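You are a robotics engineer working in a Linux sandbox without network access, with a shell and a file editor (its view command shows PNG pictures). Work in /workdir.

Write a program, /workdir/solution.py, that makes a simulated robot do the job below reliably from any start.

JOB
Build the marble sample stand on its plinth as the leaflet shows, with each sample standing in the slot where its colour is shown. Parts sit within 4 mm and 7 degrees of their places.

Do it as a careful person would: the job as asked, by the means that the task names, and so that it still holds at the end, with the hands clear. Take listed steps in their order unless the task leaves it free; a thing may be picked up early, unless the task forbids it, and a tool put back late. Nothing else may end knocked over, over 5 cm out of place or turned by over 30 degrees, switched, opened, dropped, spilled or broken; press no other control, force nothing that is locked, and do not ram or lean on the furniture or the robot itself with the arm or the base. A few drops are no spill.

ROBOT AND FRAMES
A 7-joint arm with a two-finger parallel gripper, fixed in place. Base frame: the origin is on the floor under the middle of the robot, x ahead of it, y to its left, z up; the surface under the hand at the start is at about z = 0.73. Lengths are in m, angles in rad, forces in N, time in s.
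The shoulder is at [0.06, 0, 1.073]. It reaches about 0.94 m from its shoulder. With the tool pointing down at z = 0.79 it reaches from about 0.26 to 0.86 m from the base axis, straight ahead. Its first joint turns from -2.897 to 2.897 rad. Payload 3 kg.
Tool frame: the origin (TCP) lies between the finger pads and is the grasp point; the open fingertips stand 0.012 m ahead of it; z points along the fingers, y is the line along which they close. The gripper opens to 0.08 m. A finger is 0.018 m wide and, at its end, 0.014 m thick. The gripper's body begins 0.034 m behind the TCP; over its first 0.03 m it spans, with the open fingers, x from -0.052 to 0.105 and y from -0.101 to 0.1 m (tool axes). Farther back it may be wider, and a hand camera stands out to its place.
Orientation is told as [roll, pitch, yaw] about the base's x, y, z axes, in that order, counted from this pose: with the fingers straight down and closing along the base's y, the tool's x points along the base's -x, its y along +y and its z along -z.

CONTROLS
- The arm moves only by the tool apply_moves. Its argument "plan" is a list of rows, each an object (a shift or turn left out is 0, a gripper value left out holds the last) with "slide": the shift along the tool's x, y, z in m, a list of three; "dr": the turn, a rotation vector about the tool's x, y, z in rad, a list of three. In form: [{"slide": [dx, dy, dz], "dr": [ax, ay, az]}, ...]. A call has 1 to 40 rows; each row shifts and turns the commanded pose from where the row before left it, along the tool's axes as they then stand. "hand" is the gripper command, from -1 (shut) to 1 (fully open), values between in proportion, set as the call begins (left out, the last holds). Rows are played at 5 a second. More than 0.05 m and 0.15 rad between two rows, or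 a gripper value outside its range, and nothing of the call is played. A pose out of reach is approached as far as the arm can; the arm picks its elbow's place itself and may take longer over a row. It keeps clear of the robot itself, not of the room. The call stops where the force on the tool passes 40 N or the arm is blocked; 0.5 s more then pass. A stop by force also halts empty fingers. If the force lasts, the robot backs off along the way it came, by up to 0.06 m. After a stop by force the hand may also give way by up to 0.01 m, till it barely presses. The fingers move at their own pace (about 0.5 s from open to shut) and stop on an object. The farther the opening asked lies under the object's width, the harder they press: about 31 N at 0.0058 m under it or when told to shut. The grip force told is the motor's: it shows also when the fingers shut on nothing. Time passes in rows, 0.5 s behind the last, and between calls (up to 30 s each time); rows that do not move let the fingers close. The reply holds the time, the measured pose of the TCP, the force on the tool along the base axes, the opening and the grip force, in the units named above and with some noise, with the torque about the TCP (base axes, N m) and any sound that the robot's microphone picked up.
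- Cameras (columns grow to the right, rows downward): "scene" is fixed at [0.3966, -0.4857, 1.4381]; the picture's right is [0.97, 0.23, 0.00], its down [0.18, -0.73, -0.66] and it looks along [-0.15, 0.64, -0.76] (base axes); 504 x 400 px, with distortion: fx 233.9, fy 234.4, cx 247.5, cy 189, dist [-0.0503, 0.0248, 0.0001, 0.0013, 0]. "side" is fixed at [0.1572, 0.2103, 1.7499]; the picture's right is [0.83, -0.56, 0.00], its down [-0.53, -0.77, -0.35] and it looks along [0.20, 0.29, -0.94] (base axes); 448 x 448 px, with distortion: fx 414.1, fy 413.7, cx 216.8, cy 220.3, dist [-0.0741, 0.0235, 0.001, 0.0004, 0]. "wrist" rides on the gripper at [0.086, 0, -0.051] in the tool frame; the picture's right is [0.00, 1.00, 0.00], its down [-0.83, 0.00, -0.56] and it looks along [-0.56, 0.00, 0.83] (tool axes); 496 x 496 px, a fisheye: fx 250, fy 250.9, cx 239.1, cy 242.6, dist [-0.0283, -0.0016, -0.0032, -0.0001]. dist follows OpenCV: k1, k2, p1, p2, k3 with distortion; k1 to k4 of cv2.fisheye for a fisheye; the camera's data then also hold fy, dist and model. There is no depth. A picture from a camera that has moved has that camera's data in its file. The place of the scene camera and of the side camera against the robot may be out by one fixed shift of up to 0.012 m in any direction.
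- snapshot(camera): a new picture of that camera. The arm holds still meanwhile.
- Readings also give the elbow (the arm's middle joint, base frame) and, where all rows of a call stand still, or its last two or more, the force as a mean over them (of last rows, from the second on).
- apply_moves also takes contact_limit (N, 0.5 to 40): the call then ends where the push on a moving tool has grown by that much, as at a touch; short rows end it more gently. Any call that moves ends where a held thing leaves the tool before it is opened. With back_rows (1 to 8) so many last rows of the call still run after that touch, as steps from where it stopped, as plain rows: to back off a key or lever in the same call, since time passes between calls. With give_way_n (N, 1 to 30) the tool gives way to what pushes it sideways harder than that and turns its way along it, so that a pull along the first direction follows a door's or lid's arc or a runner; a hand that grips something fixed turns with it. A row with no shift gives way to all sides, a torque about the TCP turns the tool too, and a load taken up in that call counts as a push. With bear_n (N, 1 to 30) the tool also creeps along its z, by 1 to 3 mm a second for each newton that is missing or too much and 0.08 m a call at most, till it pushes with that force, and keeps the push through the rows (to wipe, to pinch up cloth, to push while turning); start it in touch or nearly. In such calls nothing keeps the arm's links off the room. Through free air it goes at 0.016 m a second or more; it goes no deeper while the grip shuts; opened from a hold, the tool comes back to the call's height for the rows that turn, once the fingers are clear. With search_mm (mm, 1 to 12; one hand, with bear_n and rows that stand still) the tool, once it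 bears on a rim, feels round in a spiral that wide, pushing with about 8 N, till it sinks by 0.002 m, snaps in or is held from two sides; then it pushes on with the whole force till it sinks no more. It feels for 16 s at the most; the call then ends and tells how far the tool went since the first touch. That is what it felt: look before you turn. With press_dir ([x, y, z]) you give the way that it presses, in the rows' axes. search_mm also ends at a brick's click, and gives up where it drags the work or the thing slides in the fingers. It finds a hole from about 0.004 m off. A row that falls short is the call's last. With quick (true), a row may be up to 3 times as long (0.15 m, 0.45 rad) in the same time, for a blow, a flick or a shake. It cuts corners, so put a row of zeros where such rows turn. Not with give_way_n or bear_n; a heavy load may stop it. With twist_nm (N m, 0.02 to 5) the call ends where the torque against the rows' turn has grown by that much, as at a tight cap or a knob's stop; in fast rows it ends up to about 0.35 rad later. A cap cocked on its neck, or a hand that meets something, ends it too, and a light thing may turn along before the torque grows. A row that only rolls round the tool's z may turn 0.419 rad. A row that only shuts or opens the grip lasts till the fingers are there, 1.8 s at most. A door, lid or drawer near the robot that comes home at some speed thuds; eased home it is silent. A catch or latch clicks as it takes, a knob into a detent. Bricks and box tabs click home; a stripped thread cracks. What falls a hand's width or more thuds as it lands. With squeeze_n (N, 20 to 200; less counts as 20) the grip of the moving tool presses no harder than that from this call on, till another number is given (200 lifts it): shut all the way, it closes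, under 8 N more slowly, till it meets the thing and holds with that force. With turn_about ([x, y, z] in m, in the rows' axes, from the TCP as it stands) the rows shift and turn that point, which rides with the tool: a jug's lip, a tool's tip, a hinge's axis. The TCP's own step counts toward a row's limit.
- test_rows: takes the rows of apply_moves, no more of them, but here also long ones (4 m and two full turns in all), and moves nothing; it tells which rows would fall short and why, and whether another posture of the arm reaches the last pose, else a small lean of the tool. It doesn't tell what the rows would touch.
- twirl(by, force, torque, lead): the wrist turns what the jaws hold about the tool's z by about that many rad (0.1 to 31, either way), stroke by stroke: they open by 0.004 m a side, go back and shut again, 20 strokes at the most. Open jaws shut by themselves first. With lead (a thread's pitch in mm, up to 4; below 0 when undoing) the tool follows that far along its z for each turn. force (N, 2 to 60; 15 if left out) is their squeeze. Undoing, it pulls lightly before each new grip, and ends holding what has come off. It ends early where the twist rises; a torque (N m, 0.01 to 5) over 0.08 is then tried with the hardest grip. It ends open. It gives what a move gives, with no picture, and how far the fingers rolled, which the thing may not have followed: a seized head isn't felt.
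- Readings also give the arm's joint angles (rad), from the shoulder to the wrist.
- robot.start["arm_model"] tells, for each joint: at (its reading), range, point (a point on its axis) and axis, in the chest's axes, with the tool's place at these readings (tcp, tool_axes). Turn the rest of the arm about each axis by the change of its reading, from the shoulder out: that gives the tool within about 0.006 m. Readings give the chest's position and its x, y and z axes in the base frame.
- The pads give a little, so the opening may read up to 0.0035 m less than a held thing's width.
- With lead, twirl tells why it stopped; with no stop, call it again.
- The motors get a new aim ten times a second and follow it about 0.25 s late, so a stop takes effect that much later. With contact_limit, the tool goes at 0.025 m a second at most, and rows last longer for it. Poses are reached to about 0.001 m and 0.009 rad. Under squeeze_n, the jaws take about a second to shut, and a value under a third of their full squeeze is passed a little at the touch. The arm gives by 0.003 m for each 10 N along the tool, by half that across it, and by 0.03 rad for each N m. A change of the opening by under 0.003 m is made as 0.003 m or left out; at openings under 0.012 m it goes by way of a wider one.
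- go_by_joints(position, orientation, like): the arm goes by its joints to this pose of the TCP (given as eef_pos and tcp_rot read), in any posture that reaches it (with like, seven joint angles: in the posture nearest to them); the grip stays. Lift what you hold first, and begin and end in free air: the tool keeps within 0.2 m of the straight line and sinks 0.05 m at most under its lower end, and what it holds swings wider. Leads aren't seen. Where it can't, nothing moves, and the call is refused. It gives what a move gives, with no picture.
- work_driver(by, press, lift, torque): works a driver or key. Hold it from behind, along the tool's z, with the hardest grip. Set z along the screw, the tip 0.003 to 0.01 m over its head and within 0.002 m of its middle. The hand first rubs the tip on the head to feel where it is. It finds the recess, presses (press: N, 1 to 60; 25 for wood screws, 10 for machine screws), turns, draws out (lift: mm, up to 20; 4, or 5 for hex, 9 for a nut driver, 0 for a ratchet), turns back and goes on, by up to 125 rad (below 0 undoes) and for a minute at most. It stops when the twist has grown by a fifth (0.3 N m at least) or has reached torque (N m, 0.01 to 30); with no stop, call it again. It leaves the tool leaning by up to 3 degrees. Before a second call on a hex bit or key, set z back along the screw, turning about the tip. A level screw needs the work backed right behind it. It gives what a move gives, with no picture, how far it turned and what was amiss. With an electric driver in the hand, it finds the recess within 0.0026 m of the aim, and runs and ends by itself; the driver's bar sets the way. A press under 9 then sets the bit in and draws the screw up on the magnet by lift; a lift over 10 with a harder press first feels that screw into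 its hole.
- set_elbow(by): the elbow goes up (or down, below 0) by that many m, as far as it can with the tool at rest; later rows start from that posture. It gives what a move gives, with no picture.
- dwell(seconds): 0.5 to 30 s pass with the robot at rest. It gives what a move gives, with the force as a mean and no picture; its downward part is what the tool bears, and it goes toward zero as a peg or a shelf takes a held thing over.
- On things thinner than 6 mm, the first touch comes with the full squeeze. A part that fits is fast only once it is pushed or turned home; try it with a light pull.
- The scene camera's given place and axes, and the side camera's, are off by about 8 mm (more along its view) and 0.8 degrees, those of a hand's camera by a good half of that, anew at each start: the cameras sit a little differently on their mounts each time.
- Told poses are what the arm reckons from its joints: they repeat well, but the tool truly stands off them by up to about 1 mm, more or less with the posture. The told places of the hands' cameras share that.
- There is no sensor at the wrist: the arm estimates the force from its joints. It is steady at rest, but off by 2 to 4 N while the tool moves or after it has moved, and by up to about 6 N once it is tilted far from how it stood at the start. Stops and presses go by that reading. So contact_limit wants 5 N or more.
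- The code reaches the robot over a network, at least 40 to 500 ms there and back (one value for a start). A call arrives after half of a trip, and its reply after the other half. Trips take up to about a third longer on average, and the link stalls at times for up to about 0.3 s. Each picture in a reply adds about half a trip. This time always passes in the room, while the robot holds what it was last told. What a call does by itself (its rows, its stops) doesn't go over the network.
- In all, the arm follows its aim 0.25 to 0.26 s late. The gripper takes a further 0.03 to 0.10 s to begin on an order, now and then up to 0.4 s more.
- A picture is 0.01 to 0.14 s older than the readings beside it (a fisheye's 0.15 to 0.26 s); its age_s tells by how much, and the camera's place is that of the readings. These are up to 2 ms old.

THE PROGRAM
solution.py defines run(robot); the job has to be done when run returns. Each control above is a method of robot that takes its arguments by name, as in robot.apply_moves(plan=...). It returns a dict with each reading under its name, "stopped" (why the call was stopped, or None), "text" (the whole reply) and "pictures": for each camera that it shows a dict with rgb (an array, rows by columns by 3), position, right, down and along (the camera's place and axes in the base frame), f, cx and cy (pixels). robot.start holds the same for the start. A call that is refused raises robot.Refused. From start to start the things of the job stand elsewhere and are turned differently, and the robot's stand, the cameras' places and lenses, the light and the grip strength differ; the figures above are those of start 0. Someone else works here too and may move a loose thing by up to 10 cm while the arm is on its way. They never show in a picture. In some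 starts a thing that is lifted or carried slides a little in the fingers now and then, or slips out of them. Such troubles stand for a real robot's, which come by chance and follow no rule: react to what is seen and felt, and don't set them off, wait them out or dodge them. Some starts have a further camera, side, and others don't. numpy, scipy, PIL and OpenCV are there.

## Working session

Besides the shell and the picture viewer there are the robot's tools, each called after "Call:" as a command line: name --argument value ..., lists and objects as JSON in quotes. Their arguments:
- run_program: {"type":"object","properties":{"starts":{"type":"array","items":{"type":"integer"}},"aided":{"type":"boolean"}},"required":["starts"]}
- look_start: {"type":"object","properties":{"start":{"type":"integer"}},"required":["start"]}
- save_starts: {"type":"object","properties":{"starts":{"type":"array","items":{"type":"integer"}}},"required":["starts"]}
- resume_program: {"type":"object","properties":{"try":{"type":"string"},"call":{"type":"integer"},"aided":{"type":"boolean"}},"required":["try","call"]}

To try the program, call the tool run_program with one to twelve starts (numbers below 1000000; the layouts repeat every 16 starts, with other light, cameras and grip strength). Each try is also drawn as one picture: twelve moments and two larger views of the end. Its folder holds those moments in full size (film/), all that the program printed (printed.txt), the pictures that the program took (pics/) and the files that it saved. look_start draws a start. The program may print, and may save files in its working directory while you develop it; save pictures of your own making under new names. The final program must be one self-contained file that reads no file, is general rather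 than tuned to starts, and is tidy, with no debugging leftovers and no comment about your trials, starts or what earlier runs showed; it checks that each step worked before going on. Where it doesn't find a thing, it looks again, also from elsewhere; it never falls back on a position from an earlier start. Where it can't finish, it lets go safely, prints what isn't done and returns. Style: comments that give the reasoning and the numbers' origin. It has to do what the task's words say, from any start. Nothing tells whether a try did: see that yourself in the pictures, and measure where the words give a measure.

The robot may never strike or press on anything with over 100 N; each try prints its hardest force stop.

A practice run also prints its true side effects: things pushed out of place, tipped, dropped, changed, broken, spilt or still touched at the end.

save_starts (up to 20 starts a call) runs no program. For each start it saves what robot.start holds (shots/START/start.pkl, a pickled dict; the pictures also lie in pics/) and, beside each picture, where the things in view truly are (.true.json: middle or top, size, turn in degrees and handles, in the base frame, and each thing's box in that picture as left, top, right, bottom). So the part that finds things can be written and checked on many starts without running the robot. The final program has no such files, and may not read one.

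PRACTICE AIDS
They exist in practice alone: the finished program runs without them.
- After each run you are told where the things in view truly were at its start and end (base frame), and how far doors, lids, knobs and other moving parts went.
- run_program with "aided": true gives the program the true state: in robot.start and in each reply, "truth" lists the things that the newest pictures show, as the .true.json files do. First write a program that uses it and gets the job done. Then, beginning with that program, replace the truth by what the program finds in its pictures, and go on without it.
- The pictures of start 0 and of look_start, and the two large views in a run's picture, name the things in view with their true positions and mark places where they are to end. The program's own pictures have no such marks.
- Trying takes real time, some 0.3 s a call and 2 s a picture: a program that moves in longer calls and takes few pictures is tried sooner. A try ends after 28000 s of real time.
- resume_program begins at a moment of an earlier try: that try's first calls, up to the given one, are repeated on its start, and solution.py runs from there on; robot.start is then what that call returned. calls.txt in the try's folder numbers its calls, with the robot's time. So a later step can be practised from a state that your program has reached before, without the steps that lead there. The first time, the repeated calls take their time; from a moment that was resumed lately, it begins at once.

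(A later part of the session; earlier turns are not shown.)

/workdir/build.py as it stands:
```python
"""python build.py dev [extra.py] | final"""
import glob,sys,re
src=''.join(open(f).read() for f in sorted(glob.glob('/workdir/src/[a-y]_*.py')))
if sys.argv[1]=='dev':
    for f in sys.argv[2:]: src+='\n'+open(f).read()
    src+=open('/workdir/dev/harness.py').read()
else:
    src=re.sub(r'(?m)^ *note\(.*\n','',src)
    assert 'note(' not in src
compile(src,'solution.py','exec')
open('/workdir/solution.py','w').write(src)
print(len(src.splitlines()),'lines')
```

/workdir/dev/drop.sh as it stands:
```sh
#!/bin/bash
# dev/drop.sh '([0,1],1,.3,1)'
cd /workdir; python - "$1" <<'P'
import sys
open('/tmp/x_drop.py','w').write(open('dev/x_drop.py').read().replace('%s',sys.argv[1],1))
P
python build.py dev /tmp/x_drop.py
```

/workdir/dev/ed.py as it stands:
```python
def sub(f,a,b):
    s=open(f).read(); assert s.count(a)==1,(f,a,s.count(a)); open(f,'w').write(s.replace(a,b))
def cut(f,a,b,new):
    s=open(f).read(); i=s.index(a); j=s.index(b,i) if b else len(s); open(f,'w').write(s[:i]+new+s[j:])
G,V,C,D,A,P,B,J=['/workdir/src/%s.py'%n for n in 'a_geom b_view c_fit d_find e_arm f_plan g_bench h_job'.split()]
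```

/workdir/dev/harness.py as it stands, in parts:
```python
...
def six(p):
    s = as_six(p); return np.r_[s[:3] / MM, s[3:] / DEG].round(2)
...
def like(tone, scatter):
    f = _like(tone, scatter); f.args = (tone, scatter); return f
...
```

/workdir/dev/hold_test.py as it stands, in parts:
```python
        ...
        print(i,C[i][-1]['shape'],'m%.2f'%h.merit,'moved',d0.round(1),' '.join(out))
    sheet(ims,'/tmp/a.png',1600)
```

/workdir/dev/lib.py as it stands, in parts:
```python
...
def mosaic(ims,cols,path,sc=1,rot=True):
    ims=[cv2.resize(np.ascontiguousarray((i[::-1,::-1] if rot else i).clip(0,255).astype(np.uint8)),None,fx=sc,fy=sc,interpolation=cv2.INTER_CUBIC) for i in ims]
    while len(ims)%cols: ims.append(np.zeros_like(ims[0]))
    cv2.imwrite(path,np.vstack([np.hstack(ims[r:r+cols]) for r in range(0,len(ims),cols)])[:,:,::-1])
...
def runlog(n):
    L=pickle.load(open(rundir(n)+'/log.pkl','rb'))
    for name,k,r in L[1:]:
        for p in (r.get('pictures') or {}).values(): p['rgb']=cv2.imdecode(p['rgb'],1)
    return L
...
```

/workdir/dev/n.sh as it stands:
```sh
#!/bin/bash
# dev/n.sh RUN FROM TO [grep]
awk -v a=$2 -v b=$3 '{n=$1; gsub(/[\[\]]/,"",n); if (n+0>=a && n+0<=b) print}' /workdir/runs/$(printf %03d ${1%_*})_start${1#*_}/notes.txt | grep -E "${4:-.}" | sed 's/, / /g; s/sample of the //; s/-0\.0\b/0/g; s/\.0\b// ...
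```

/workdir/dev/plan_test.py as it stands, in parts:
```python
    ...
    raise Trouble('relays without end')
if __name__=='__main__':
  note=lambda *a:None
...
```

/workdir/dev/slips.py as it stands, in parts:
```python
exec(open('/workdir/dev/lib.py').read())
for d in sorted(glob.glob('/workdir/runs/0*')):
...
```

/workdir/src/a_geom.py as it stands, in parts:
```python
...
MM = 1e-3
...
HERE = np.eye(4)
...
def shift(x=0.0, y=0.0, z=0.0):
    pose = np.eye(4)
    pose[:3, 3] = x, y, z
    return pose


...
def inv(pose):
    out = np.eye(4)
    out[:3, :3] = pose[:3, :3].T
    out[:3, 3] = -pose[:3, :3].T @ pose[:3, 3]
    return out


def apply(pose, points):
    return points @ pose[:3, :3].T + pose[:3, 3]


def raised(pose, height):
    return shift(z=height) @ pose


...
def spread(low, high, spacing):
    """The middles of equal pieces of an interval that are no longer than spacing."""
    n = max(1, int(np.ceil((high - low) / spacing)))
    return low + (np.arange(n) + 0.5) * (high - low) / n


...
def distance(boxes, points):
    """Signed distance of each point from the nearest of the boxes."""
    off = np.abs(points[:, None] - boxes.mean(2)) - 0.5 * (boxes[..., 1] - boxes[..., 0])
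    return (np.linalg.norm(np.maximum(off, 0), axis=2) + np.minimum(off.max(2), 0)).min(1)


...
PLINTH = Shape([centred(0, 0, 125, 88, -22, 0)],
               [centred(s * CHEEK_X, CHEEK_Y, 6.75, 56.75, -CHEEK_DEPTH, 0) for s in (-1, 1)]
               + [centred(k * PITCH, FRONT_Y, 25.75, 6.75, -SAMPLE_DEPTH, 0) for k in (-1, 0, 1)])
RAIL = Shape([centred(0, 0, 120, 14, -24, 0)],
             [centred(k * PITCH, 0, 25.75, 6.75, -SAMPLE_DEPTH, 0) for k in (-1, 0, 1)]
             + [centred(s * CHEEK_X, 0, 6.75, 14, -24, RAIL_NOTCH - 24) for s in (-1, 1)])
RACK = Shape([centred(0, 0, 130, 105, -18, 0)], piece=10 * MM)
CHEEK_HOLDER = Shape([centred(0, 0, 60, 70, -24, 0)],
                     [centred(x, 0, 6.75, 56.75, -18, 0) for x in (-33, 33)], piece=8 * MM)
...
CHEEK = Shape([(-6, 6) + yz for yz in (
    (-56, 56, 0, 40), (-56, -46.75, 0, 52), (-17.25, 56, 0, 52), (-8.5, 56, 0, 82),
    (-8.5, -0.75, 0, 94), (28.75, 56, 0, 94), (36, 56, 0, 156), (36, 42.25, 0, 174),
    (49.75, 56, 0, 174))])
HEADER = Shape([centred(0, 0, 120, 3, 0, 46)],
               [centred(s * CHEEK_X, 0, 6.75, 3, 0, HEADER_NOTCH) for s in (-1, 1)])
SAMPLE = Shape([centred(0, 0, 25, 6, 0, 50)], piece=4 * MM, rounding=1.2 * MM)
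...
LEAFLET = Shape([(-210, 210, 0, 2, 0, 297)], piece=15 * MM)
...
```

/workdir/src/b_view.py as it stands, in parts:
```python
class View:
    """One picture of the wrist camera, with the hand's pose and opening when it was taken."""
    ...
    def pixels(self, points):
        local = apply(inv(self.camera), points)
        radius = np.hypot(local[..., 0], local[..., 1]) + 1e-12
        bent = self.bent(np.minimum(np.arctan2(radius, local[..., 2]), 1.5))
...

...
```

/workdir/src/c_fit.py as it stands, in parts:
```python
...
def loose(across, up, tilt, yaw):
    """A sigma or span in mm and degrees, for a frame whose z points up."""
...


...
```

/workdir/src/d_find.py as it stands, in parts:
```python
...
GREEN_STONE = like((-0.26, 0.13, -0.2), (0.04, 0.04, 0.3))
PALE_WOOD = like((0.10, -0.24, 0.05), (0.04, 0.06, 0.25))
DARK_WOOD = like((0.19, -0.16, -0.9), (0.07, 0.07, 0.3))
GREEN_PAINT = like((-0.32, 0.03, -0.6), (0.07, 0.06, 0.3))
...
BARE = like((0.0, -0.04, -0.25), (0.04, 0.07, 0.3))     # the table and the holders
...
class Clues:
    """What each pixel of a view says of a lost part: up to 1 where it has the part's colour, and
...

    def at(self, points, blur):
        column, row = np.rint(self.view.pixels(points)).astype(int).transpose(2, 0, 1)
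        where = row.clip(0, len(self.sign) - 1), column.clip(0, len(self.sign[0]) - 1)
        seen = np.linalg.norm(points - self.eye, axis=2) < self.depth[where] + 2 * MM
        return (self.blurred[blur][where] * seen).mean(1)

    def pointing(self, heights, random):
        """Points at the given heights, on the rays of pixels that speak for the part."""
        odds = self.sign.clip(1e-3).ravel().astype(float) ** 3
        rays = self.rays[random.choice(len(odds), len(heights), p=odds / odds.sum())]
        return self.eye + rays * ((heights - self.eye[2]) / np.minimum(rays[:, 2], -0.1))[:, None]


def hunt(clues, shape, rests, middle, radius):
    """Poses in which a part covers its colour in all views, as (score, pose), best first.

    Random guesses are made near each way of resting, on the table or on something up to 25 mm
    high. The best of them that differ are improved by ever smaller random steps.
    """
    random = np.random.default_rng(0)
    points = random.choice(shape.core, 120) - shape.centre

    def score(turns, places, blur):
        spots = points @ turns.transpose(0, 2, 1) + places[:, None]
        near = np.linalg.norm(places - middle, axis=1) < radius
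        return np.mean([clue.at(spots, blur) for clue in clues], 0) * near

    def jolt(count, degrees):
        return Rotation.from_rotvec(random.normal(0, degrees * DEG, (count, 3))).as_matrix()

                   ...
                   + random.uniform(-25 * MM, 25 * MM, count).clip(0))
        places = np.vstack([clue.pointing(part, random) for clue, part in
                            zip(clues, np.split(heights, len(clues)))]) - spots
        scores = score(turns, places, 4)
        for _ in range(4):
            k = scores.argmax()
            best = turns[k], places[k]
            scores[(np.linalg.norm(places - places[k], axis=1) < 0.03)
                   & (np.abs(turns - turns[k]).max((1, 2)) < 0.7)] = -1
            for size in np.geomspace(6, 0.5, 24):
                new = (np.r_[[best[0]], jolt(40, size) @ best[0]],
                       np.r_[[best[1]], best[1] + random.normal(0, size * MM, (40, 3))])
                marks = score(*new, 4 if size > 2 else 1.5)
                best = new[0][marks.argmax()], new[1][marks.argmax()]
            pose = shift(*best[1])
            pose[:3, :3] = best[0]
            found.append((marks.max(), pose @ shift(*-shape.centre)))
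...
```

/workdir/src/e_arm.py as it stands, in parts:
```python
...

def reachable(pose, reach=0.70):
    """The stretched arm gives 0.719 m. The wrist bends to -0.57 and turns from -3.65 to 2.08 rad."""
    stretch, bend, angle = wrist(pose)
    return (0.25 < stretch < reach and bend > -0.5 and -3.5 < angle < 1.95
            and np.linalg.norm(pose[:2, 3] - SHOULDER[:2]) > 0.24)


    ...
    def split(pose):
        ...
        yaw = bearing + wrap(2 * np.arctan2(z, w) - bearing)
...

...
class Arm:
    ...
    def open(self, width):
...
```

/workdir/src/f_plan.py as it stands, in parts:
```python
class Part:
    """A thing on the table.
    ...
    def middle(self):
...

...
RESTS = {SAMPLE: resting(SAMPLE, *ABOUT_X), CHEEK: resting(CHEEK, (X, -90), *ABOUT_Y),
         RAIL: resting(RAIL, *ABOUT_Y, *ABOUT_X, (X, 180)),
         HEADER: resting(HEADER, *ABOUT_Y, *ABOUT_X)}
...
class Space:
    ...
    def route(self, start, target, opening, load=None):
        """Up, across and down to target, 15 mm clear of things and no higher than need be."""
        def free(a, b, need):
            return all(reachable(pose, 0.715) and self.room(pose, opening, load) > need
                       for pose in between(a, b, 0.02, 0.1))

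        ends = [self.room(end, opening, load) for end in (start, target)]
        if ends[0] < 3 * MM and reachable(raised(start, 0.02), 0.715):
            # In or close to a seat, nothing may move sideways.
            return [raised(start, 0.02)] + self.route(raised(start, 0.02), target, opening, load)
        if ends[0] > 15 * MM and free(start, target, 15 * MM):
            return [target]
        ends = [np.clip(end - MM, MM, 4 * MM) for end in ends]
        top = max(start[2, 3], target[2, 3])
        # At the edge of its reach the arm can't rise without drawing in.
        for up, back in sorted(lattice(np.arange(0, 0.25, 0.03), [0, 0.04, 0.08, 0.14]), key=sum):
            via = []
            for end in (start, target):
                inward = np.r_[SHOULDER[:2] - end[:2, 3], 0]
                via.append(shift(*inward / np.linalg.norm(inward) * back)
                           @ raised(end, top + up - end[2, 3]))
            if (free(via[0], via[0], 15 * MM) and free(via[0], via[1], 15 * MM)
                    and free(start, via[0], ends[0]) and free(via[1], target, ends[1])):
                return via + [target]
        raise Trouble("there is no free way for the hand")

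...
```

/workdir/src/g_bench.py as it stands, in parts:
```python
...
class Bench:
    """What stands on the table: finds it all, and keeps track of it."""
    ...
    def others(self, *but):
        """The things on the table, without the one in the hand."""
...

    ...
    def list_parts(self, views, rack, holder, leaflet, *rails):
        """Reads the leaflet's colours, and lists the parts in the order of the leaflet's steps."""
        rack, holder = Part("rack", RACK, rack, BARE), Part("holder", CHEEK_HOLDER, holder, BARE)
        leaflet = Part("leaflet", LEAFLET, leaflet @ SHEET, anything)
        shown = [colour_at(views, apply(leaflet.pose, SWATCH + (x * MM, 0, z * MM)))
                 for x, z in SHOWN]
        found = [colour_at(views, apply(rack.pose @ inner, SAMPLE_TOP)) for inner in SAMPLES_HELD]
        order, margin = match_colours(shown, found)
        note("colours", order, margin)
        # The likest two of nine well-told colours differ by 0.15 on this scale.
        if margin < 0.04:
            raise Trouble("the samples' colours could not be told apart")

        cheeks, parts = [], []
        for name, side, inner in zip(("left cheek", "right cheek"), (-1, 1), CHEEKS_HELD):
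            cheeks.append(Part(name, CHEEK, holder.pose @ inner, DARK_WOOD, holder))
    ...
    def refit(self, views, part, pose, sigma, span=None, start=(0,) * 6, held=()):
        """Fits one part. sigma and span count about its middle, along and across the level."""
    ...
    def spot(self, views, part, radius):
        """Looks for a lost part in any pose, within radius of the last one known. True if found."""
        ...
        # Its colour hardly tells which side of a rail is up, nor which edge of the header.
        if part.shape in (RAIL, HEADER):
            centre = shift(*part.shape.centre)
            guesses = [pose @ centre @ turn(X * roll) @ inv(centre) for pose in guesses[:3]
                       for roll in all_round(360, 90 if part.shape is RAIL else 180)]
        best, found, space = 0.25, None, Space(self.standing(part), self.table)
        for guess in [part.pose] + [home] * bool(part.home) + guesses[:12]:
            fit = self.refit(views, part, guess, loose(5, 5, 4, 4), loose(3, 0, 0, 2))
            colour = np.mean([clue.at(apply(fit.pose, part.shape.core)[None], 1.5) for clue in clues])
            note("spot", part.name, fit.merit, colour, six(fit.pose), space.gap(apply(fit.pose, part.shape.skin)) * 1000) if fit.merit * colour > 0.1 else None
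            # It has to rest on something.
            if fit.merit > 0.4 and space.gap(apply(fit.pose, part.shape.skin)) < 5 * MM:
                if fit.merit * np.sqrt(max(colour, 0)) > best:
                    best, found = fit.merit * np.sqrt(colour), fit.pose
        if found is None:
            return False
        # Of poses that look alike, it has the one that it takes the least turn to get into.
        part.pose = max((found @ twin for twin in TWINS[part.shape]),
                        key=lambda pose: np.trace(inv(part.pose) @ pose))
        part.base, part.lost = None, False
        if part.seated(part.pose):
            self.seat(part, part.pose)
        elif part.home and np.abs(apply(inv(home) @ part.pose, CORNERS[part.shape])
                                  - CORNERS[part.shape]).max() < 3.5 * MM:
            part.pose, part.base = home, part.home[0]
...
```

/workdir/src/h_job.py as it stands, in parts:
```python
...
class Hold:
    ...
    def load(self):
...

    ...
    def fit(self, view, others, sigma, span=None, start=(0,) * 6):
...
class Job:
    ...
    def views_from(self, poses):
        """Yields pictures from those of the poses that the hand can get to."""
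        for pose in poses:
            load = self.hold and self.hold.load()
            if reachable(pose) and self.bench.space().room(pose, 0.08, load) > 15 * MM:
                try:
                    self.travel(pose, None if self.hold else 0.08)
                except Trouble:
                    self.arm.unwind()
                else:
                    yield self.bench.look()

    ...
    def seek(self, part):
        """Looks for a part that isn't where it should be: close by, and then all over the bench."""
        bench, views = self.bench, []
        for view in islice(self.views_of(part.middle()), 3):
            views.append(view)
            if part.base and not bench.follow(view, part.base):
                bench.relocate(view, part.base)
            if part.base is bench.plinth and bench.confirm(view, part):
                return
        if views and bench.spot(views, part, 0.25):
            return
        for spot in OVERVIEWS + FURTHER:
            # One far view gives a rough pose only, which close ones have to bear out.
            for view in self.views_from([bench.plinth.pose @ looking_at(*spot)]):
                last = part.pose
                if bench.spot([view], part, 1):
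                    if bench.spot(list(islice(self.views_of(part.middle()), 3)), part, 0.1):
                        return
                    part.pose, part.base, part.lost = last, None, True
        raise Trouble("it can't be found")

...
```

```bash
cd /workdir; grep '!!' /tmp/pt.txt | grep -o '^[0-9]* \|!!.\{60\}'; cat > dev/spots.py <<'E'
# re-runs the dumped searches for lost parts with the present code and compares with the truth
import sys;ARGS=sys.argv[1:]
exec(open('/workdir/dev/lib.py').read())
import time
note=lambda *a:None
KIND={'plinth':(PLINTH,GREEN_STONE),'rack':(RACK,BARE),'holder':(CHEEK_HOLDER,BARE),'leaflet':(LEAFLET,anything),'cheek':(CHEEK,DARK_WOOD),'rail':(RAIL,PALE_WOOD),'header':(HEADER,GREEN_PAINT),'sample':(SAMPLE,None)}
TN={CHEEK:'stepped',RAIL:'slotted',HEADER:'header',SAMPLE:'marble sample'}
def cases(pat):
  for d in sorted(glob.glob('/workdir/runs/%s*/spots.pkl'%pat)):
    S=pickle.load(open(d,'rb'))
    if not S: continue
    L=pickle.load(open(d.replace('spots','log'),'rb'))
    for s in S:
        b=Bench(None);b.table=s['table'];b.plinth=Part('p',PLINTH,HERE,None)
        old=colour_at,match_colours;g=globals();g['colour_at']=lambda *a:np.zeros(3);g['match_colours']=lambda *a:(range(9),1)
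        b.list_parts([],*[HERE]*5);g['colour_at'],g['match_colours']=old;b.plinth.name='plinth';b.plinth.looks=GREEN_STONE
        by={t.name:t for t in b.things}
        for n,pose,base,lost,args,home in s['things']:
            t=by[n];t.pose=pose;t.base=by.get(base);t.lost=lost
            if args: t.looks=like(*args)
            if home is not None: t.home=(t.home[0],home)
        vs=[]
        for idx,cam,hand,boxes,tab in s['views']:
            p=dict(L[idx][2]['pictures']['wrist']);p['rgb']=cv2.imdecode(p['rgb'],1);v=View(p,.08,HERE);v.camera,v.hand,v.hand_boxes,v.table=cam,hand,boxes,tab;vs.append(v)
        part=by[s['part']];T=[t for k in range(s['i'],s['i']-7,-1) for t in L[k][2].get('truth',[]) if TN[part.shape] in t['name']]
        away=lambda t:min([np.linalg.norm(o.middle()-t['centre']) for o in b.others(part) if o.shape is part.shape]+[1])
        T=[t for t in T if away(t)>.012];t=T[0] if T else None
        yield d.split('/')[-2],s,b,vs,part,t
if __name__=='__main__':
  for pat in ARGS:
    for name,s,b,vs,part,t in cases(pat):
        if len(vs)<2: continue
        t0=time.time();ok=b.spot(vs,part,s['radius'])
        e=np.linalg.norm(part.middle()-t['centre'])*1000 if t else -1
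        print(name,s['i'],part.name[:11],len(vs),'OK ' if ok and e<3 else 'MISS' if not ok else 'WRONG','%.1f'%e,'m%.2f'%getattr(b,'best',0),t and (t['centre'],t['yaw'],t['tilt']),'tilt %.0f'%np.degrees(np.arccos(part.pose[2,2])),part.base and part.base.name,'%.0fs'%(time.time()-t0),flush=True)
E
(python dev/spots.py 019_start10 019_start110 019_start111 > /tmp/s1.txt & python dev/spots.py 019_start11[2-5] > /tmp/s2.txt; wait); cat /tmp/s1.txt /tmp/s2.txt | cut -c10-; for s in 110 112; do W=130 dev/n.sh 19_$s 0 999 'TROUBLE|set down|Trace' | grep -v 'dev drop'; done
```

```text
5 
!!back railthere is no free way for the hand head(45,0,36 t0 r
108 35 left cheek 3 OK  2.7 m0.00 ([0.641, 0.512, 0.823], -63.0, 0) tilt 0 holder 10s
108 85 right cheek 3 OK  1.5 m0.00 ([0.477, 0.531, 0.758], -135.0, 90) tilt 90 None 9s
108 106 right cheek 3 OK  2.1 m0.00 ([0.451, 0.308, 0.817], -45.0, 0) tilt 0 None 9s
109 37 left cheek 3 MISS 64.4 m0.00 ([0.683, -0.179, 0.758], -106.0, 90) tilt 1 None 10s
109 47 left cheek 3 OK  1.8 m0.00 ([0.683, -0.179, 0.758], -106.0, 90) tilt 89 None 9s
109 67 left cheek 3 OK  2.0 m0.00 ([0.368, -0.301, 0.817], -90.0, 0) tilt 0 None 10s
109 115 right cheek 3 MISS 69.0 m0.00 ([0.673, -0.273, 0.817], -93.0, 0) tilt 1 None 10s
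109 123 right cheek 3 MISS 123.6 m0.00 ([0.673, -0.273, 0.817], -93.0, 0) tilt 104 None 10s
109 133 right cheek 3 OK  1.9 m0.00 ([0.673, -0.273, 0.817], -93.0, 0) tilt 0 None 10s
110 38 left cheek 3 MISS 69.2 m0.00 ([0.469, 0.58, 0.758], -76.0, 90) tilt 1 None 10s
110 46 left cheek 3 OK  1.1 m0.00 ([0.469, 0.58, 0.758], -76.0, 90) tilt 90 None 8s
110 66 left cheek 3 OK  0.6 m0.00 ([0.374, 0.301, 0.817], -45.0, 0) tilt 0 None 9s
110 114 right cheek 3 WRONG 7.3 m0.00 ([0.612, 0.437, 0.758], -93.0, 90) tilt 90 None 8s
110 135 right cheek 3 OK  0.5 m0.00 ([0.371, 0.307, 0.817], -54.0, 0) tilt 0 None 9s
110 161 right cheek 3 OK  1.2 m0.00 ([0.408, 0.432, 0.758], -134.0, 90) tilt 89 None 10s
110 181 right cheek 3 OK  1.6 m0.00 ([0.415, 0.345, 0.736], -158.0, 90) tilt 91 None 10s
110 201 right cheek 3 OK  0.8 m0.00 ([0.372, 0.302, 0.817], -45.0, 0) tilt 0 None 8s
111 41 left cheek 3 OK  2.1 m0.00 ([0.254, 0.451, 0.736], 28.0, 90) tilt 90 None 9s
111 60 left cheek 3 OK  1.1 m0.00 ([0.238, 0.521, 0.736], -158.0, 90) tilt 90 None 9s
111 80 left cheek 3 OK  1.4 m0.00 ([0.267, 0.407, 0.817], 0.0, 0) tilt 0 None 10s
111 122 right cheek 3 OK  1.1 m0.00 ([0.653, 0.387, 0.823], -54.0, 0) tilt 0 holder 8s
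112 38 left cheek 3 WRONG 7.8 m0.00 ([0.37, 0.676, 0.758], -128.0, 90) tilt 91 None 10s
112 48 left cheek 3 OK  1.5 m0.00 ([0.37, 0.676, 0.758], -128.0, 90) tilt 89 None 9s
112 67 left cheek 3 OK  1.3 m0.00 ([0.381, 0.382, 0.736], -157.0, 90) tilt 91 None 9s
112 87 left cheek 3 OK  1.6 m0.00 ([0.266, 0.409, 0.817], -45.0, 0) tilt 0 None 10s
112 133 right cheek 3 OK  2.0 m0.00 ([0.505, 0.534, 0.758], -58.0, 90) tilt 90 None 9s
112 147 right cheek 3 MISS 20.6 m0.00 ([0.504, 0.535, 0.758], -58.0, 90) tilt 90 None 10s
112 155 right cheek 3 OK  0.8 m0.00 ([0.504, 0.535, 0.758], -58.0, 90) tilt 90 None 10s
112 170 right cheek 3 OK  1.3 m0.00 ([0.502, 0.537, 0.758], -89.0, 90) tilt 90 None 10s
112 190 right cheek 3 OK  1.3 m0.00 ([0.268, 0.408, 0.817], -45.0, 0) tilt 0 None 10s
112 216 right cheek 3 OK  1.8 m0.00 ([0.36, 0.433, 0.828], -43.0, 15) tilt 15 None 10s
112 236 right cheek 3 OK  1.3 m0.00 ([0.45, 0.31, 0.817], -45.0, 0) tilt 1 None 8s
113 37 left cheek 3 OK  1.7 m0.00 ([0.708, -0.177, 0.758], -162.0, 90) tilt 90 None 10s
113 56 left cheek 3 OK  2.3 m0.00 ([0.427, -0.4, 0.736], -158.0, 90) tilt 89 None 8s
113 76 left cheek 3 OK  1.9 m0.00 ([0.487, -0.4, 0.817], -136.0, 0) tilt 1 None 10s
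113 124 right cheek 3 OK  1.4 m0.00 ([0.732, -0.201, 0.765], -90.0, 74) tilt 75 None 10s
113 144 right cheek 3 OK  1.6 m0.00 ([0.488, -0.4, 0.817], -135.0, 0) tilt 1 None 10s
114 35 left cheek 3 OK  1.1 m0.00 ([0.857, -0.197, 0.823], -117.0, 0) tilt 0 holder 9s
114 81 right cheek 3 WRONG 3.6 m0.00 ([0.777, -0.074, 0.751], 0.0, 97) tilt 98 None 9s
114 100 right cheek 3 OK  1.3 m0.00 ([0.488, -0.247, 0.736], -112.0, 90) tilt 89 None 9s
114 120 right cheek 3 OK  1.4 m0.00 ([0.486, -0.149, 0.817], -135.0, 0) tilt 0 None 10s
115 41 left cheek 3 MISS 392.7 m0.00 ([0.403, 0.449, 0.758], -134.0, 90) tilt 1 None 7s
115 49 left cheek 3 OK  1.3 m0.00 ([0.403, 0.449, 0.758], -134.0, 90) tilt 90 None 5s
115 69 left cheek 3 OK  1.3 m0.00 ([0.374, 0.302, 0.817], 0.0, 0) tilt 0 None 5s
115 117 right cheek 3 OK  2.3 m0.00 ([0.627, 0.391, 0.816], -45.0, 12) tilt 12 None 5s
[56] set down -0.57 True
[125] set down -1.41 True
[146] TROUBLE right cheek the arm fell short of its aim  11.7
[172] set down -0.39 True
[191] set down -0.56 True
[41] TROUBLE left cheek it is not where it was  76.6
[58] set down 0.19 True
[77] set down 1.51 True
[140] TROUBLE right cheek it does not come up stopped in row 6: the held thing left the tool; the commande 0
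[163] TROUBLE right cheek the arm was stopped on its way (stopped in row 2: the held thing left the tool; the commanded pose is no
[180] set down -0.27 True
[201] TROUBLE right cheek the arm fell short of its aim  11.8
[227] set down -0.54 True
```

```bash
cd /workdir && cat > /tmp/p.py <<'E'
exec(open('dev/ed.py').read())
sub(A,'''def reachable(pose, reach=0.70):
    """The stretched arm gives 0.719 m. The wrist bends to -0.57 and turns from -3.65 to 2.08 rad."""''','''def reachable(pose, reach=0.70, fold=0.2):
    """The stretched arm gives 0.719 m. The wrist bends to -0.57 and turns from -3.65 to 2.08 rad."""''')
sub(A,'return (0.25 < stretch < reach and','return (fold < stretch < reach and')
sub(J,'if reachable(pose) and self.bench','if reachable(pose, fold=0.28) and self.bench')
sub(P,'''        # At the edge of its reach the arm can't rise without drawing in.
''','''        # At the edges of its reach the arm can't rise without making for the middle of it.
''')
sub(P,'''                via.append(shift(*inward / np.linalg.norm(inward) * back)
                           @ raised(end, top + up - end[2, 3]))''','''                inward *= np.sign(np.linalg.norm(inward) - 0.45) / np.linalg.norm(inward)
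                via.append(shift(*inward * back) @ raised(end, top + up - end[2, 3]))''')
E
python /tmp/p.py; cat > /tmp/t.py <<'E'
import sys;sys.argv=['x']
exec(open('/workdir/dev/spots.py').read().split("if __name__")[0])
ims=[]
for pat,i in (('019_start109',37),('019_start109',115),('019_start110',38),('019_start112',147)):
    for name,s,b,vs,part,t in cases(pat):
        if s['i']!=i: continue
        clues=[Clues(v,part,b.others(part),b.table) for v in vs]
        H=hunt(clues,part.shape,RESTS[part.shape],np.r_[part.middle()[:2],b.table],.25)
        print(pat,i,t['centre'],t['yaw'],t['tilt'],[('%.2f'%sc,'%.0f'%(1000*np.linalg.norm(apply(p,part.shape.centre)-t['centre']))) for sc,p in H[:8]])
        for v,c in zip(vs,clues):
            px=v.pixels(np.array(t['centre'])).astype(int).clip(110,385);sl=np.s_[px[1]-110:px[1]+110,px[0]-110:px[0]+110]
            im=v.rgb.copy()
            for q in v.pixels(apply(H[0][1],part.shape.middle)): cv2.circle(im,tuple(np.rint(q).astype(int).tolist()),0,(0,255,255))
            ims+=[im[sl],np.repeat((c.sign[...,None]+1)*127,3,2)[sl]]
mosaic(ims,6,'/tmp/a.png',sc=1.15)
E
python /tmp/t.py
```

```text
019_start109 37 [0.683, -0.179, 0.758] -106.0 90 [('0.46', '63'), ('0.43', '83'), ('0.43', '49'), ('0.43', '20'), ('0.42', '56'), ('0.41', '96'), ('0.40', '80'), ('0.39', '94')]
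019_start109 115 [0.673, -0.273, 0.817] -93.0 0 [('0.51', '13'), ('0.51', '10'), ('0.48', '69'), ('0.47', '69'), ('0.45', '90'), ('0.45', '92'), ('0.43', '89'), ('0.42', '54')]
019_start110 38 [0.469, 0.58, 0.758] -76.0 90 [('0.60', '38'), ('0.58', '67'), ('0.57', '67'), ('0.55', '18'), ('0.51', '42'), ('0.47', '82'), ('0.45', '85'), ('0.44', '87')]
019_start112 147 [0.504, 0.535, 0.758] -58.0 90 [('0.47', '45'), ('0.45', '64'), ('0.44', '41'), ('0.43', '19'), ('0.39', '50'), ('0.39', '94'), ('0.38', '59'), ('0.37', '71')]
```

View /tmp/a.png

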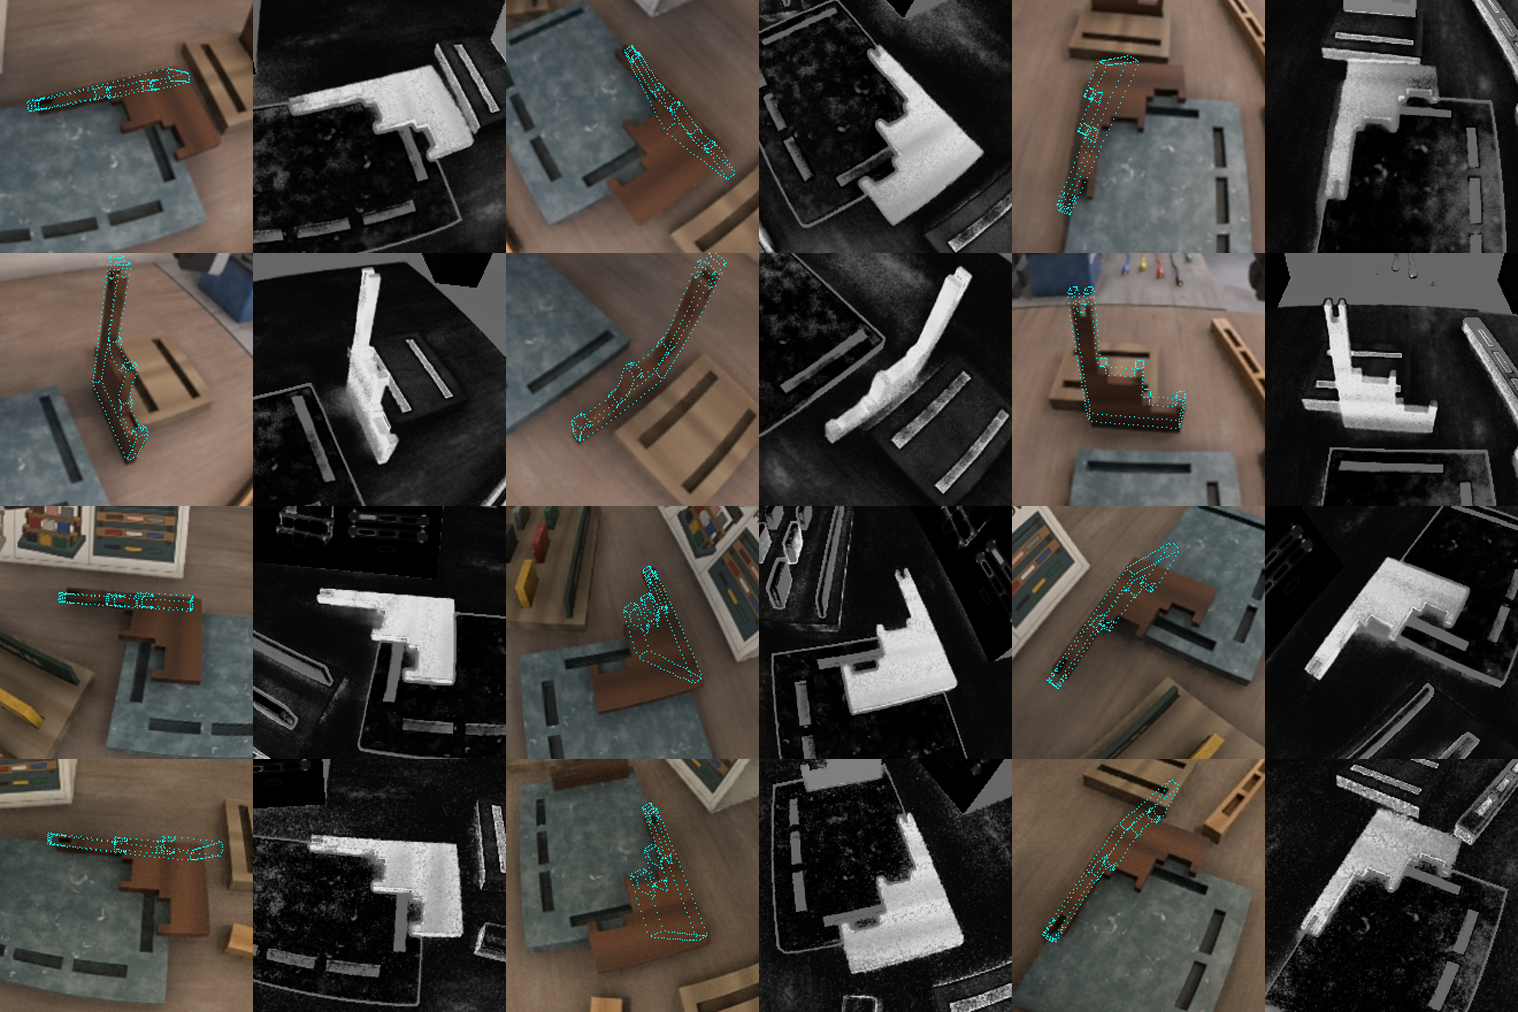

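```bash
cd /workdir && cat > /tmp/p.py <<'E'
exec(open('dev/ed.py').read())
cut(D,'    def at(self, points, blur):','    def pointing','''    def at(self, points, blur):
        """For each row of points: what their pixels say on average, and how far they spread."""
        pixels = self.view.pixels(points)
        column, row = np.rint(pixels).astype(int).transpose(2, 0, 1)
        where = row.clip(0, len(self.sign) - 1), column.clip(0, len(self.sign[0]) - 1)
        seen = np.linalg.norm(points - self.eye, axis=2) < self.depth[where] + 2 * MM
        pixels -= pixels.mean(1, keepdims=True)
        area = np.sqrt(np.linalg.det(pixels.transpose(0, 2, 1) @ pixels).clip(0))
        return (self.blurred[blur][where] * seen).mean(1), area

''')
sub(D,'''        return np.mean([clue.at(spots, blur) for clue in clues], 0) * near
''','''        return sum(np.multiply(*clue.at(spots, blur)) for clue in clues) * near
''')
sub(D,'"""Poses in which a part covers its colour in all views, as (score, pose), best first.','"""Poses in which a part covers most of its colour in all views, as (score, pose), best first.')
sub(D,'''(np.abs(turns - turns[k]).max((1, 2)) < 0.7)] = -1''','''(np.abs(turns - turns[k]).max((1, 2)) < 0.7)] = -np.inf''')
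sub(B,'''            colour = np.mean([clue.at(apply(fit.pose, part.shape.core)[None], 1.5) for clue in clues])''','''            core = apply(fit.pose, part.shape.core)[None]
            colour = np.mean([clue.at(core, 1.5)[0] for clue in clues])''')
sub(B,'''        if found is None:
            return False
''','''        note("best", setattr(self, "best", best))
        if found is None:
            return False
''')
E
python /tmp/p.py; cat > dev/sp.sh <<'E'
#!/bin/bash
# dev/sp.sh 'patterns A' 'patterns B'
cd /workdir; set -f; (python dev/spots.py $1 > /tmp/s1.txt 2>&1 & python dev/spots.py $2 > /tmp/s2.txt 2>&1; wait); cat /tmp/s1.txt /tmp/s2.txt > /tmp/s.txt
grep -v ' OK ' /tmp/s.txt | cut -c10-; echo OK $(grep -c ' OK ' /tmp/s.txt); grep ' OK ' /tmp/s.txt | grep -o ' m0\.[0-9]*' | sort | head -8 | tr -d '\n'
E
chmod +x dev/sp.sh; dev/sp.sh '019_start10 019_start110 019_start111' '019_start11[2-5]'
```

```text
109 47 left cheek 3 MISS 87.2 m0.25 ([0.683, -0.179, 0.758], -106.0, 90) tilt 128 None 9s
109 115 right cheek 3 MISS 69.0 m0.25 ([0.673, -0.273, 0.817], -93.0, 0) tilt 1 None 10s
109 123 right cheek 3 MISS 123.6 m0.25 ([0.673, -0.273, 0.817], -93.0, 0) tilt 104 None 9s
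110 135 right cheek 3 MISS 5.1 m0.25 ([0.371, 0.307, 0.817], -54.0, 0) tilt 0 None 9s
111 41 left cheek 3 WRONG 3.4 m0.27 ([0.254, 0.451, 0.736], 28.0, 90) tilt 99 None 8s
112 216 right cheek 3 MISS 29.6 m0.25 ([0.36, 0.433, 0.828], -43.0, 15) tilt 1 None 8s
113 124 right cheek 3 MISS 84.2 m0.25 ([0.732, -0.201, 0.765], -90.0, 74) tilt 1 None 8s
115 41 left cheek 3 MISS 392.7 m0.25 ([0.403, 0.449, 0.758], -134.0, 90) tilt 1 None 8s
115 117 right cheek 3 MISS 12.8 m0.25 ([0.627, 0.391, 0.816], -45.0, 12) tilt 1 None 5s
OK 36
 m0.31 m0.34 m0.35 m0.37 m0.39 m0.40 m0.41 m0.43
```

```bash
cd /workdir && cat > /tmp/t.py <<'E'
import sys;sys.argv=['x']
exec(open('/workdir/dev/spots.py').read().split("if __name__")[0])
ims=[]
for pat,i in (('019_start109',47),('019_start109',115),('019_start110',135),('019_start115',117)):
    for name,s,b,vs,part,t in cases(pat):
        if s['i']!=i: continue
        clues=[Clues(v,part,b.others(part),b.table) for v in vs]
        H=hunt(clues,part.shape,RESTS[part.shape],np.r_[part.middle()[:2],b.table],.25)
        print(pat,i,t['centre'],t['yaw'],t['tilt'],[('%.0f'%(sc/1000),'%.0f'%(1000*np.linalg.norm(apply(p,part.shape.centre)-t['centre']))) for sc,p in H[:5]],six(H[0][1]))
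        p=H[0][1]
        for k in range(3):
            f=b.refit(vs,part,p,loose(5,5,4,4),loose(3,0,0,2));p=f.pose;print('   ',round(f.merit,2),round(f.support,2),round(f.count),(1000*(apply(p,part.shape.centre)-t['centre'])).round(),six(p)[3:])
        for v in vs:
            px=v.pixels(np.array(t['centre'])).astype(int).clip(110,385);sl=np.s_[px[1]-110:px[1]+110,px[0]-110:px[0]+110]
            im=v.rgb.copy()
            for q in v.pixels(apply(H[0][1],part.shape.middle)): cv2.circle(im,tuple(np.rint(q).astype(int).tolist()),0,(0,255,255))
            ims+=[im[sl]]
mosaic(ims,6,'/tmp/a.png',sc=1.15)
E
python /tmp/t.py
```

```text
019_start109 47 [0.683, -0.179, 0.758] -106.0 90 [('92', '1'), ('82', '34'), ('82', '42'), ('80', '46'), ('74', '78')] [ 686.83 -265.66  754.49  -64.89  -70.36  -70.75]
    0.7 0.72 284 [ 1. -1.  1.] [-67.37 -69.82 -68.15]
    0.71 0.73 283 [ 1. -1.  1.] [-67.36 -69.83 -68.12]
    0.71 0.73 283 [ 1. -1.  1.] [-67.36 -69.83 -68.12]
019_start109 115 [0.673, -0.273, 0.817] -93.0 0 [('56', '18'), ('47', '29'), ('46', '71'), ('39', '27'), ('38', '20')] [ 675.9  -274.68  747.73   -0.65   -0.89  -93.37]
    0.29 0.38 357 [ 1. -2. 18.] [ -0.02  -0.56 -91.42]
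    0.29 0.38 357 [ 1. -3. 18.] [  0.01  -0.51 -91.31]
    0.29 0.38 357 [ 1. -3. 18.] [  0.    -0.49 -91.3 ]
019_start110 135 [0.371, 0.307, 0.817] -54.0 0 [('63', '16'), ('63', '11'), ('49', '68'), ('44', '61'), ('42', '35')] [372.02 305.17 745.82  -1.31  -0.66 -52.61]
    0.29 0.42 359 [ 1. -0. 20.] [ -0.96   0.08 -53.54]
    0.29 0.42 361 [ 1. -0. 21.] [ -1.11  -0.02 -53.92]
    0.29 0.43 362 [ 1. -0. 21.] [ -1.13  -0.02 -53.94]
019_start115 117 [0.627, 0.391, 0.816] -45.0 12 [('47', '23'), ('46', '12'), ('37', '70'), ('32', '58'), ('31', '36')] [639.85 379.89 754.23  -6.86 -14.06 -46.04]
    0.3 0.41 308 [-1.  4. 22.] [ -5.58 -10.99 -44.66]
    0.29 0.41 309 [-1.  4. 23.] [ -5.68 -10.97 -44.35]
    0.29 0.41 309 [-1.  4. 23.] [ -5.71 -10.97 -44.23]
```

View /tmp/a.png

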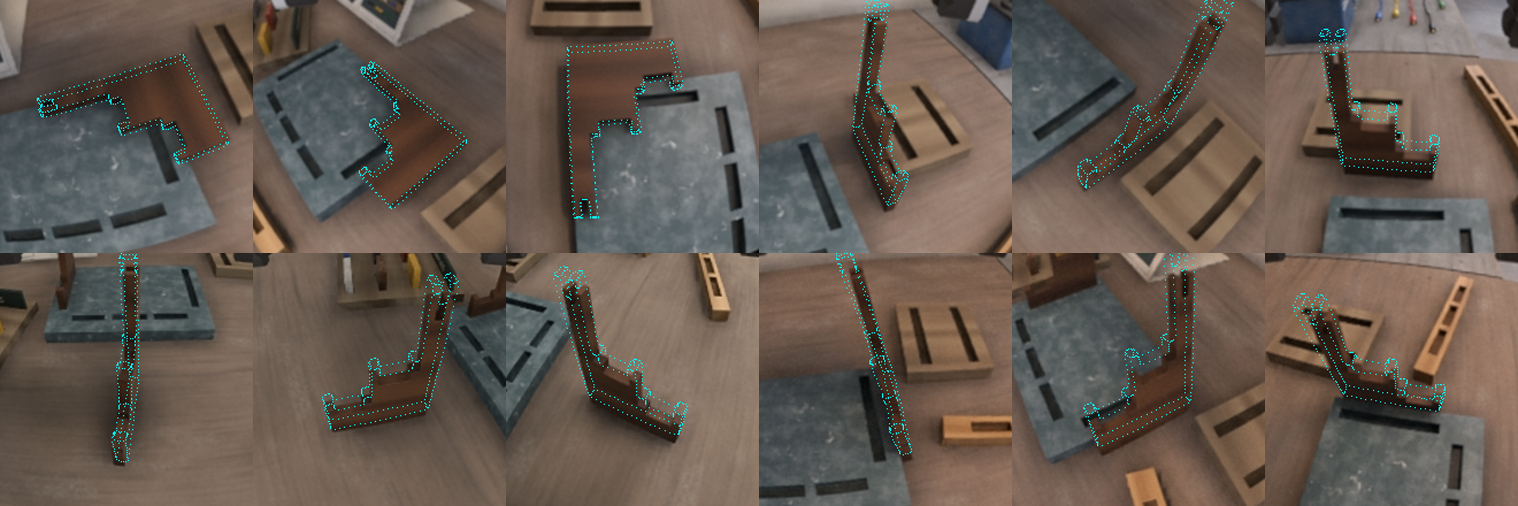

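```bash
cd /workdir && cat > /tmp/p.py <<'E'
exec(open('dev/ed.py').read())
cut(D,'    def at(self, points, blur):','    def pointing','''    def at(self, points, blur):
        """What the pixels of points say. Those behind a known thing say nothing."""
        column, row = np.moveaxis(np.rint(self.view.pixels(points)).astype(int), -1, 0)
        where = row.clip(0, len(self.sign) - 1), column.clip(0, len(self.sign[0]) - 1)
        seen = np.linalg.norm(points - self.eye, axis=-1) < self.depth[where] + 2 * MM
        return self.blurred[blur][where] * seen

''')
cut(D,'    points = random.choice(shape.core, 120)','    def jolt','''    points = random.uniform(*shape.bounds.T, (1000, 3))
    points = points[distance(shape.solids, points) < 0][:200] - shape.centre
    slim = np.linalg.inv(np.cov(points.T))

    def score(turns, places, blur):
        """The sum of the clues over the part's outlines, whose size goes with its side and range."""
        spots, total = points @ turns.transpose(0, 2, 1) + places[:, None], 0
        for clue in clues:
            sight = np.einsum("nk,nkj->nj", places - clue.eye, turns)
            side = np.sqrt((sight @ slim * sight).sum(1) / (sight ** 2).sum(1))
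            total += side * (clue.at(spots, blur) / ((spots - clue.eye) ** 2).sum(2)).sum(1)
        return np.where(np.linalg.norm(places - middle, axis=1) < radius, total, -np.inf)

''')
sub(B,'''            core = apply(fit.pose, part.shape.core)[None]
            colour = np.mean([clue.at(core, 1.5)[0] for clue in clues])''','''            colour = np.mean([clue.at(apply(fit.pose, part.shape.core), 1.5) for clue in clues])''')
sub(J,'3)), part, 0.1):','3)), part, 0.2):')
s=open('dev/spots.py').read().replace("s['radius'])","max(s['radius'],.2))");open('dev/spots.py','w').write(s)
E
python /tmp/p.py; dev/sp.sh '019_start10 019_start110 019_start111' '019_start11[2-5]'
```

```text
115 41 left cheek 3 MISS 392.7 m0.25 ([0.403, 0.449, 0.758], -134.0, 90) tilt 1 None 11s
115 117 right cheek 3 MISS 12.8 m0.25 ([0.627, 0.391, 0.816], -45.0, 12) tilt 1 None 6s
OK 43
 m0.31 m0.34 m0.35 m0.37 m0.37 m0.39 m0.40 m0.41
```

```bash
cd /workdir && dev/drop.sh '([4],4,.4,1)'
```

```text
1955 lines
```

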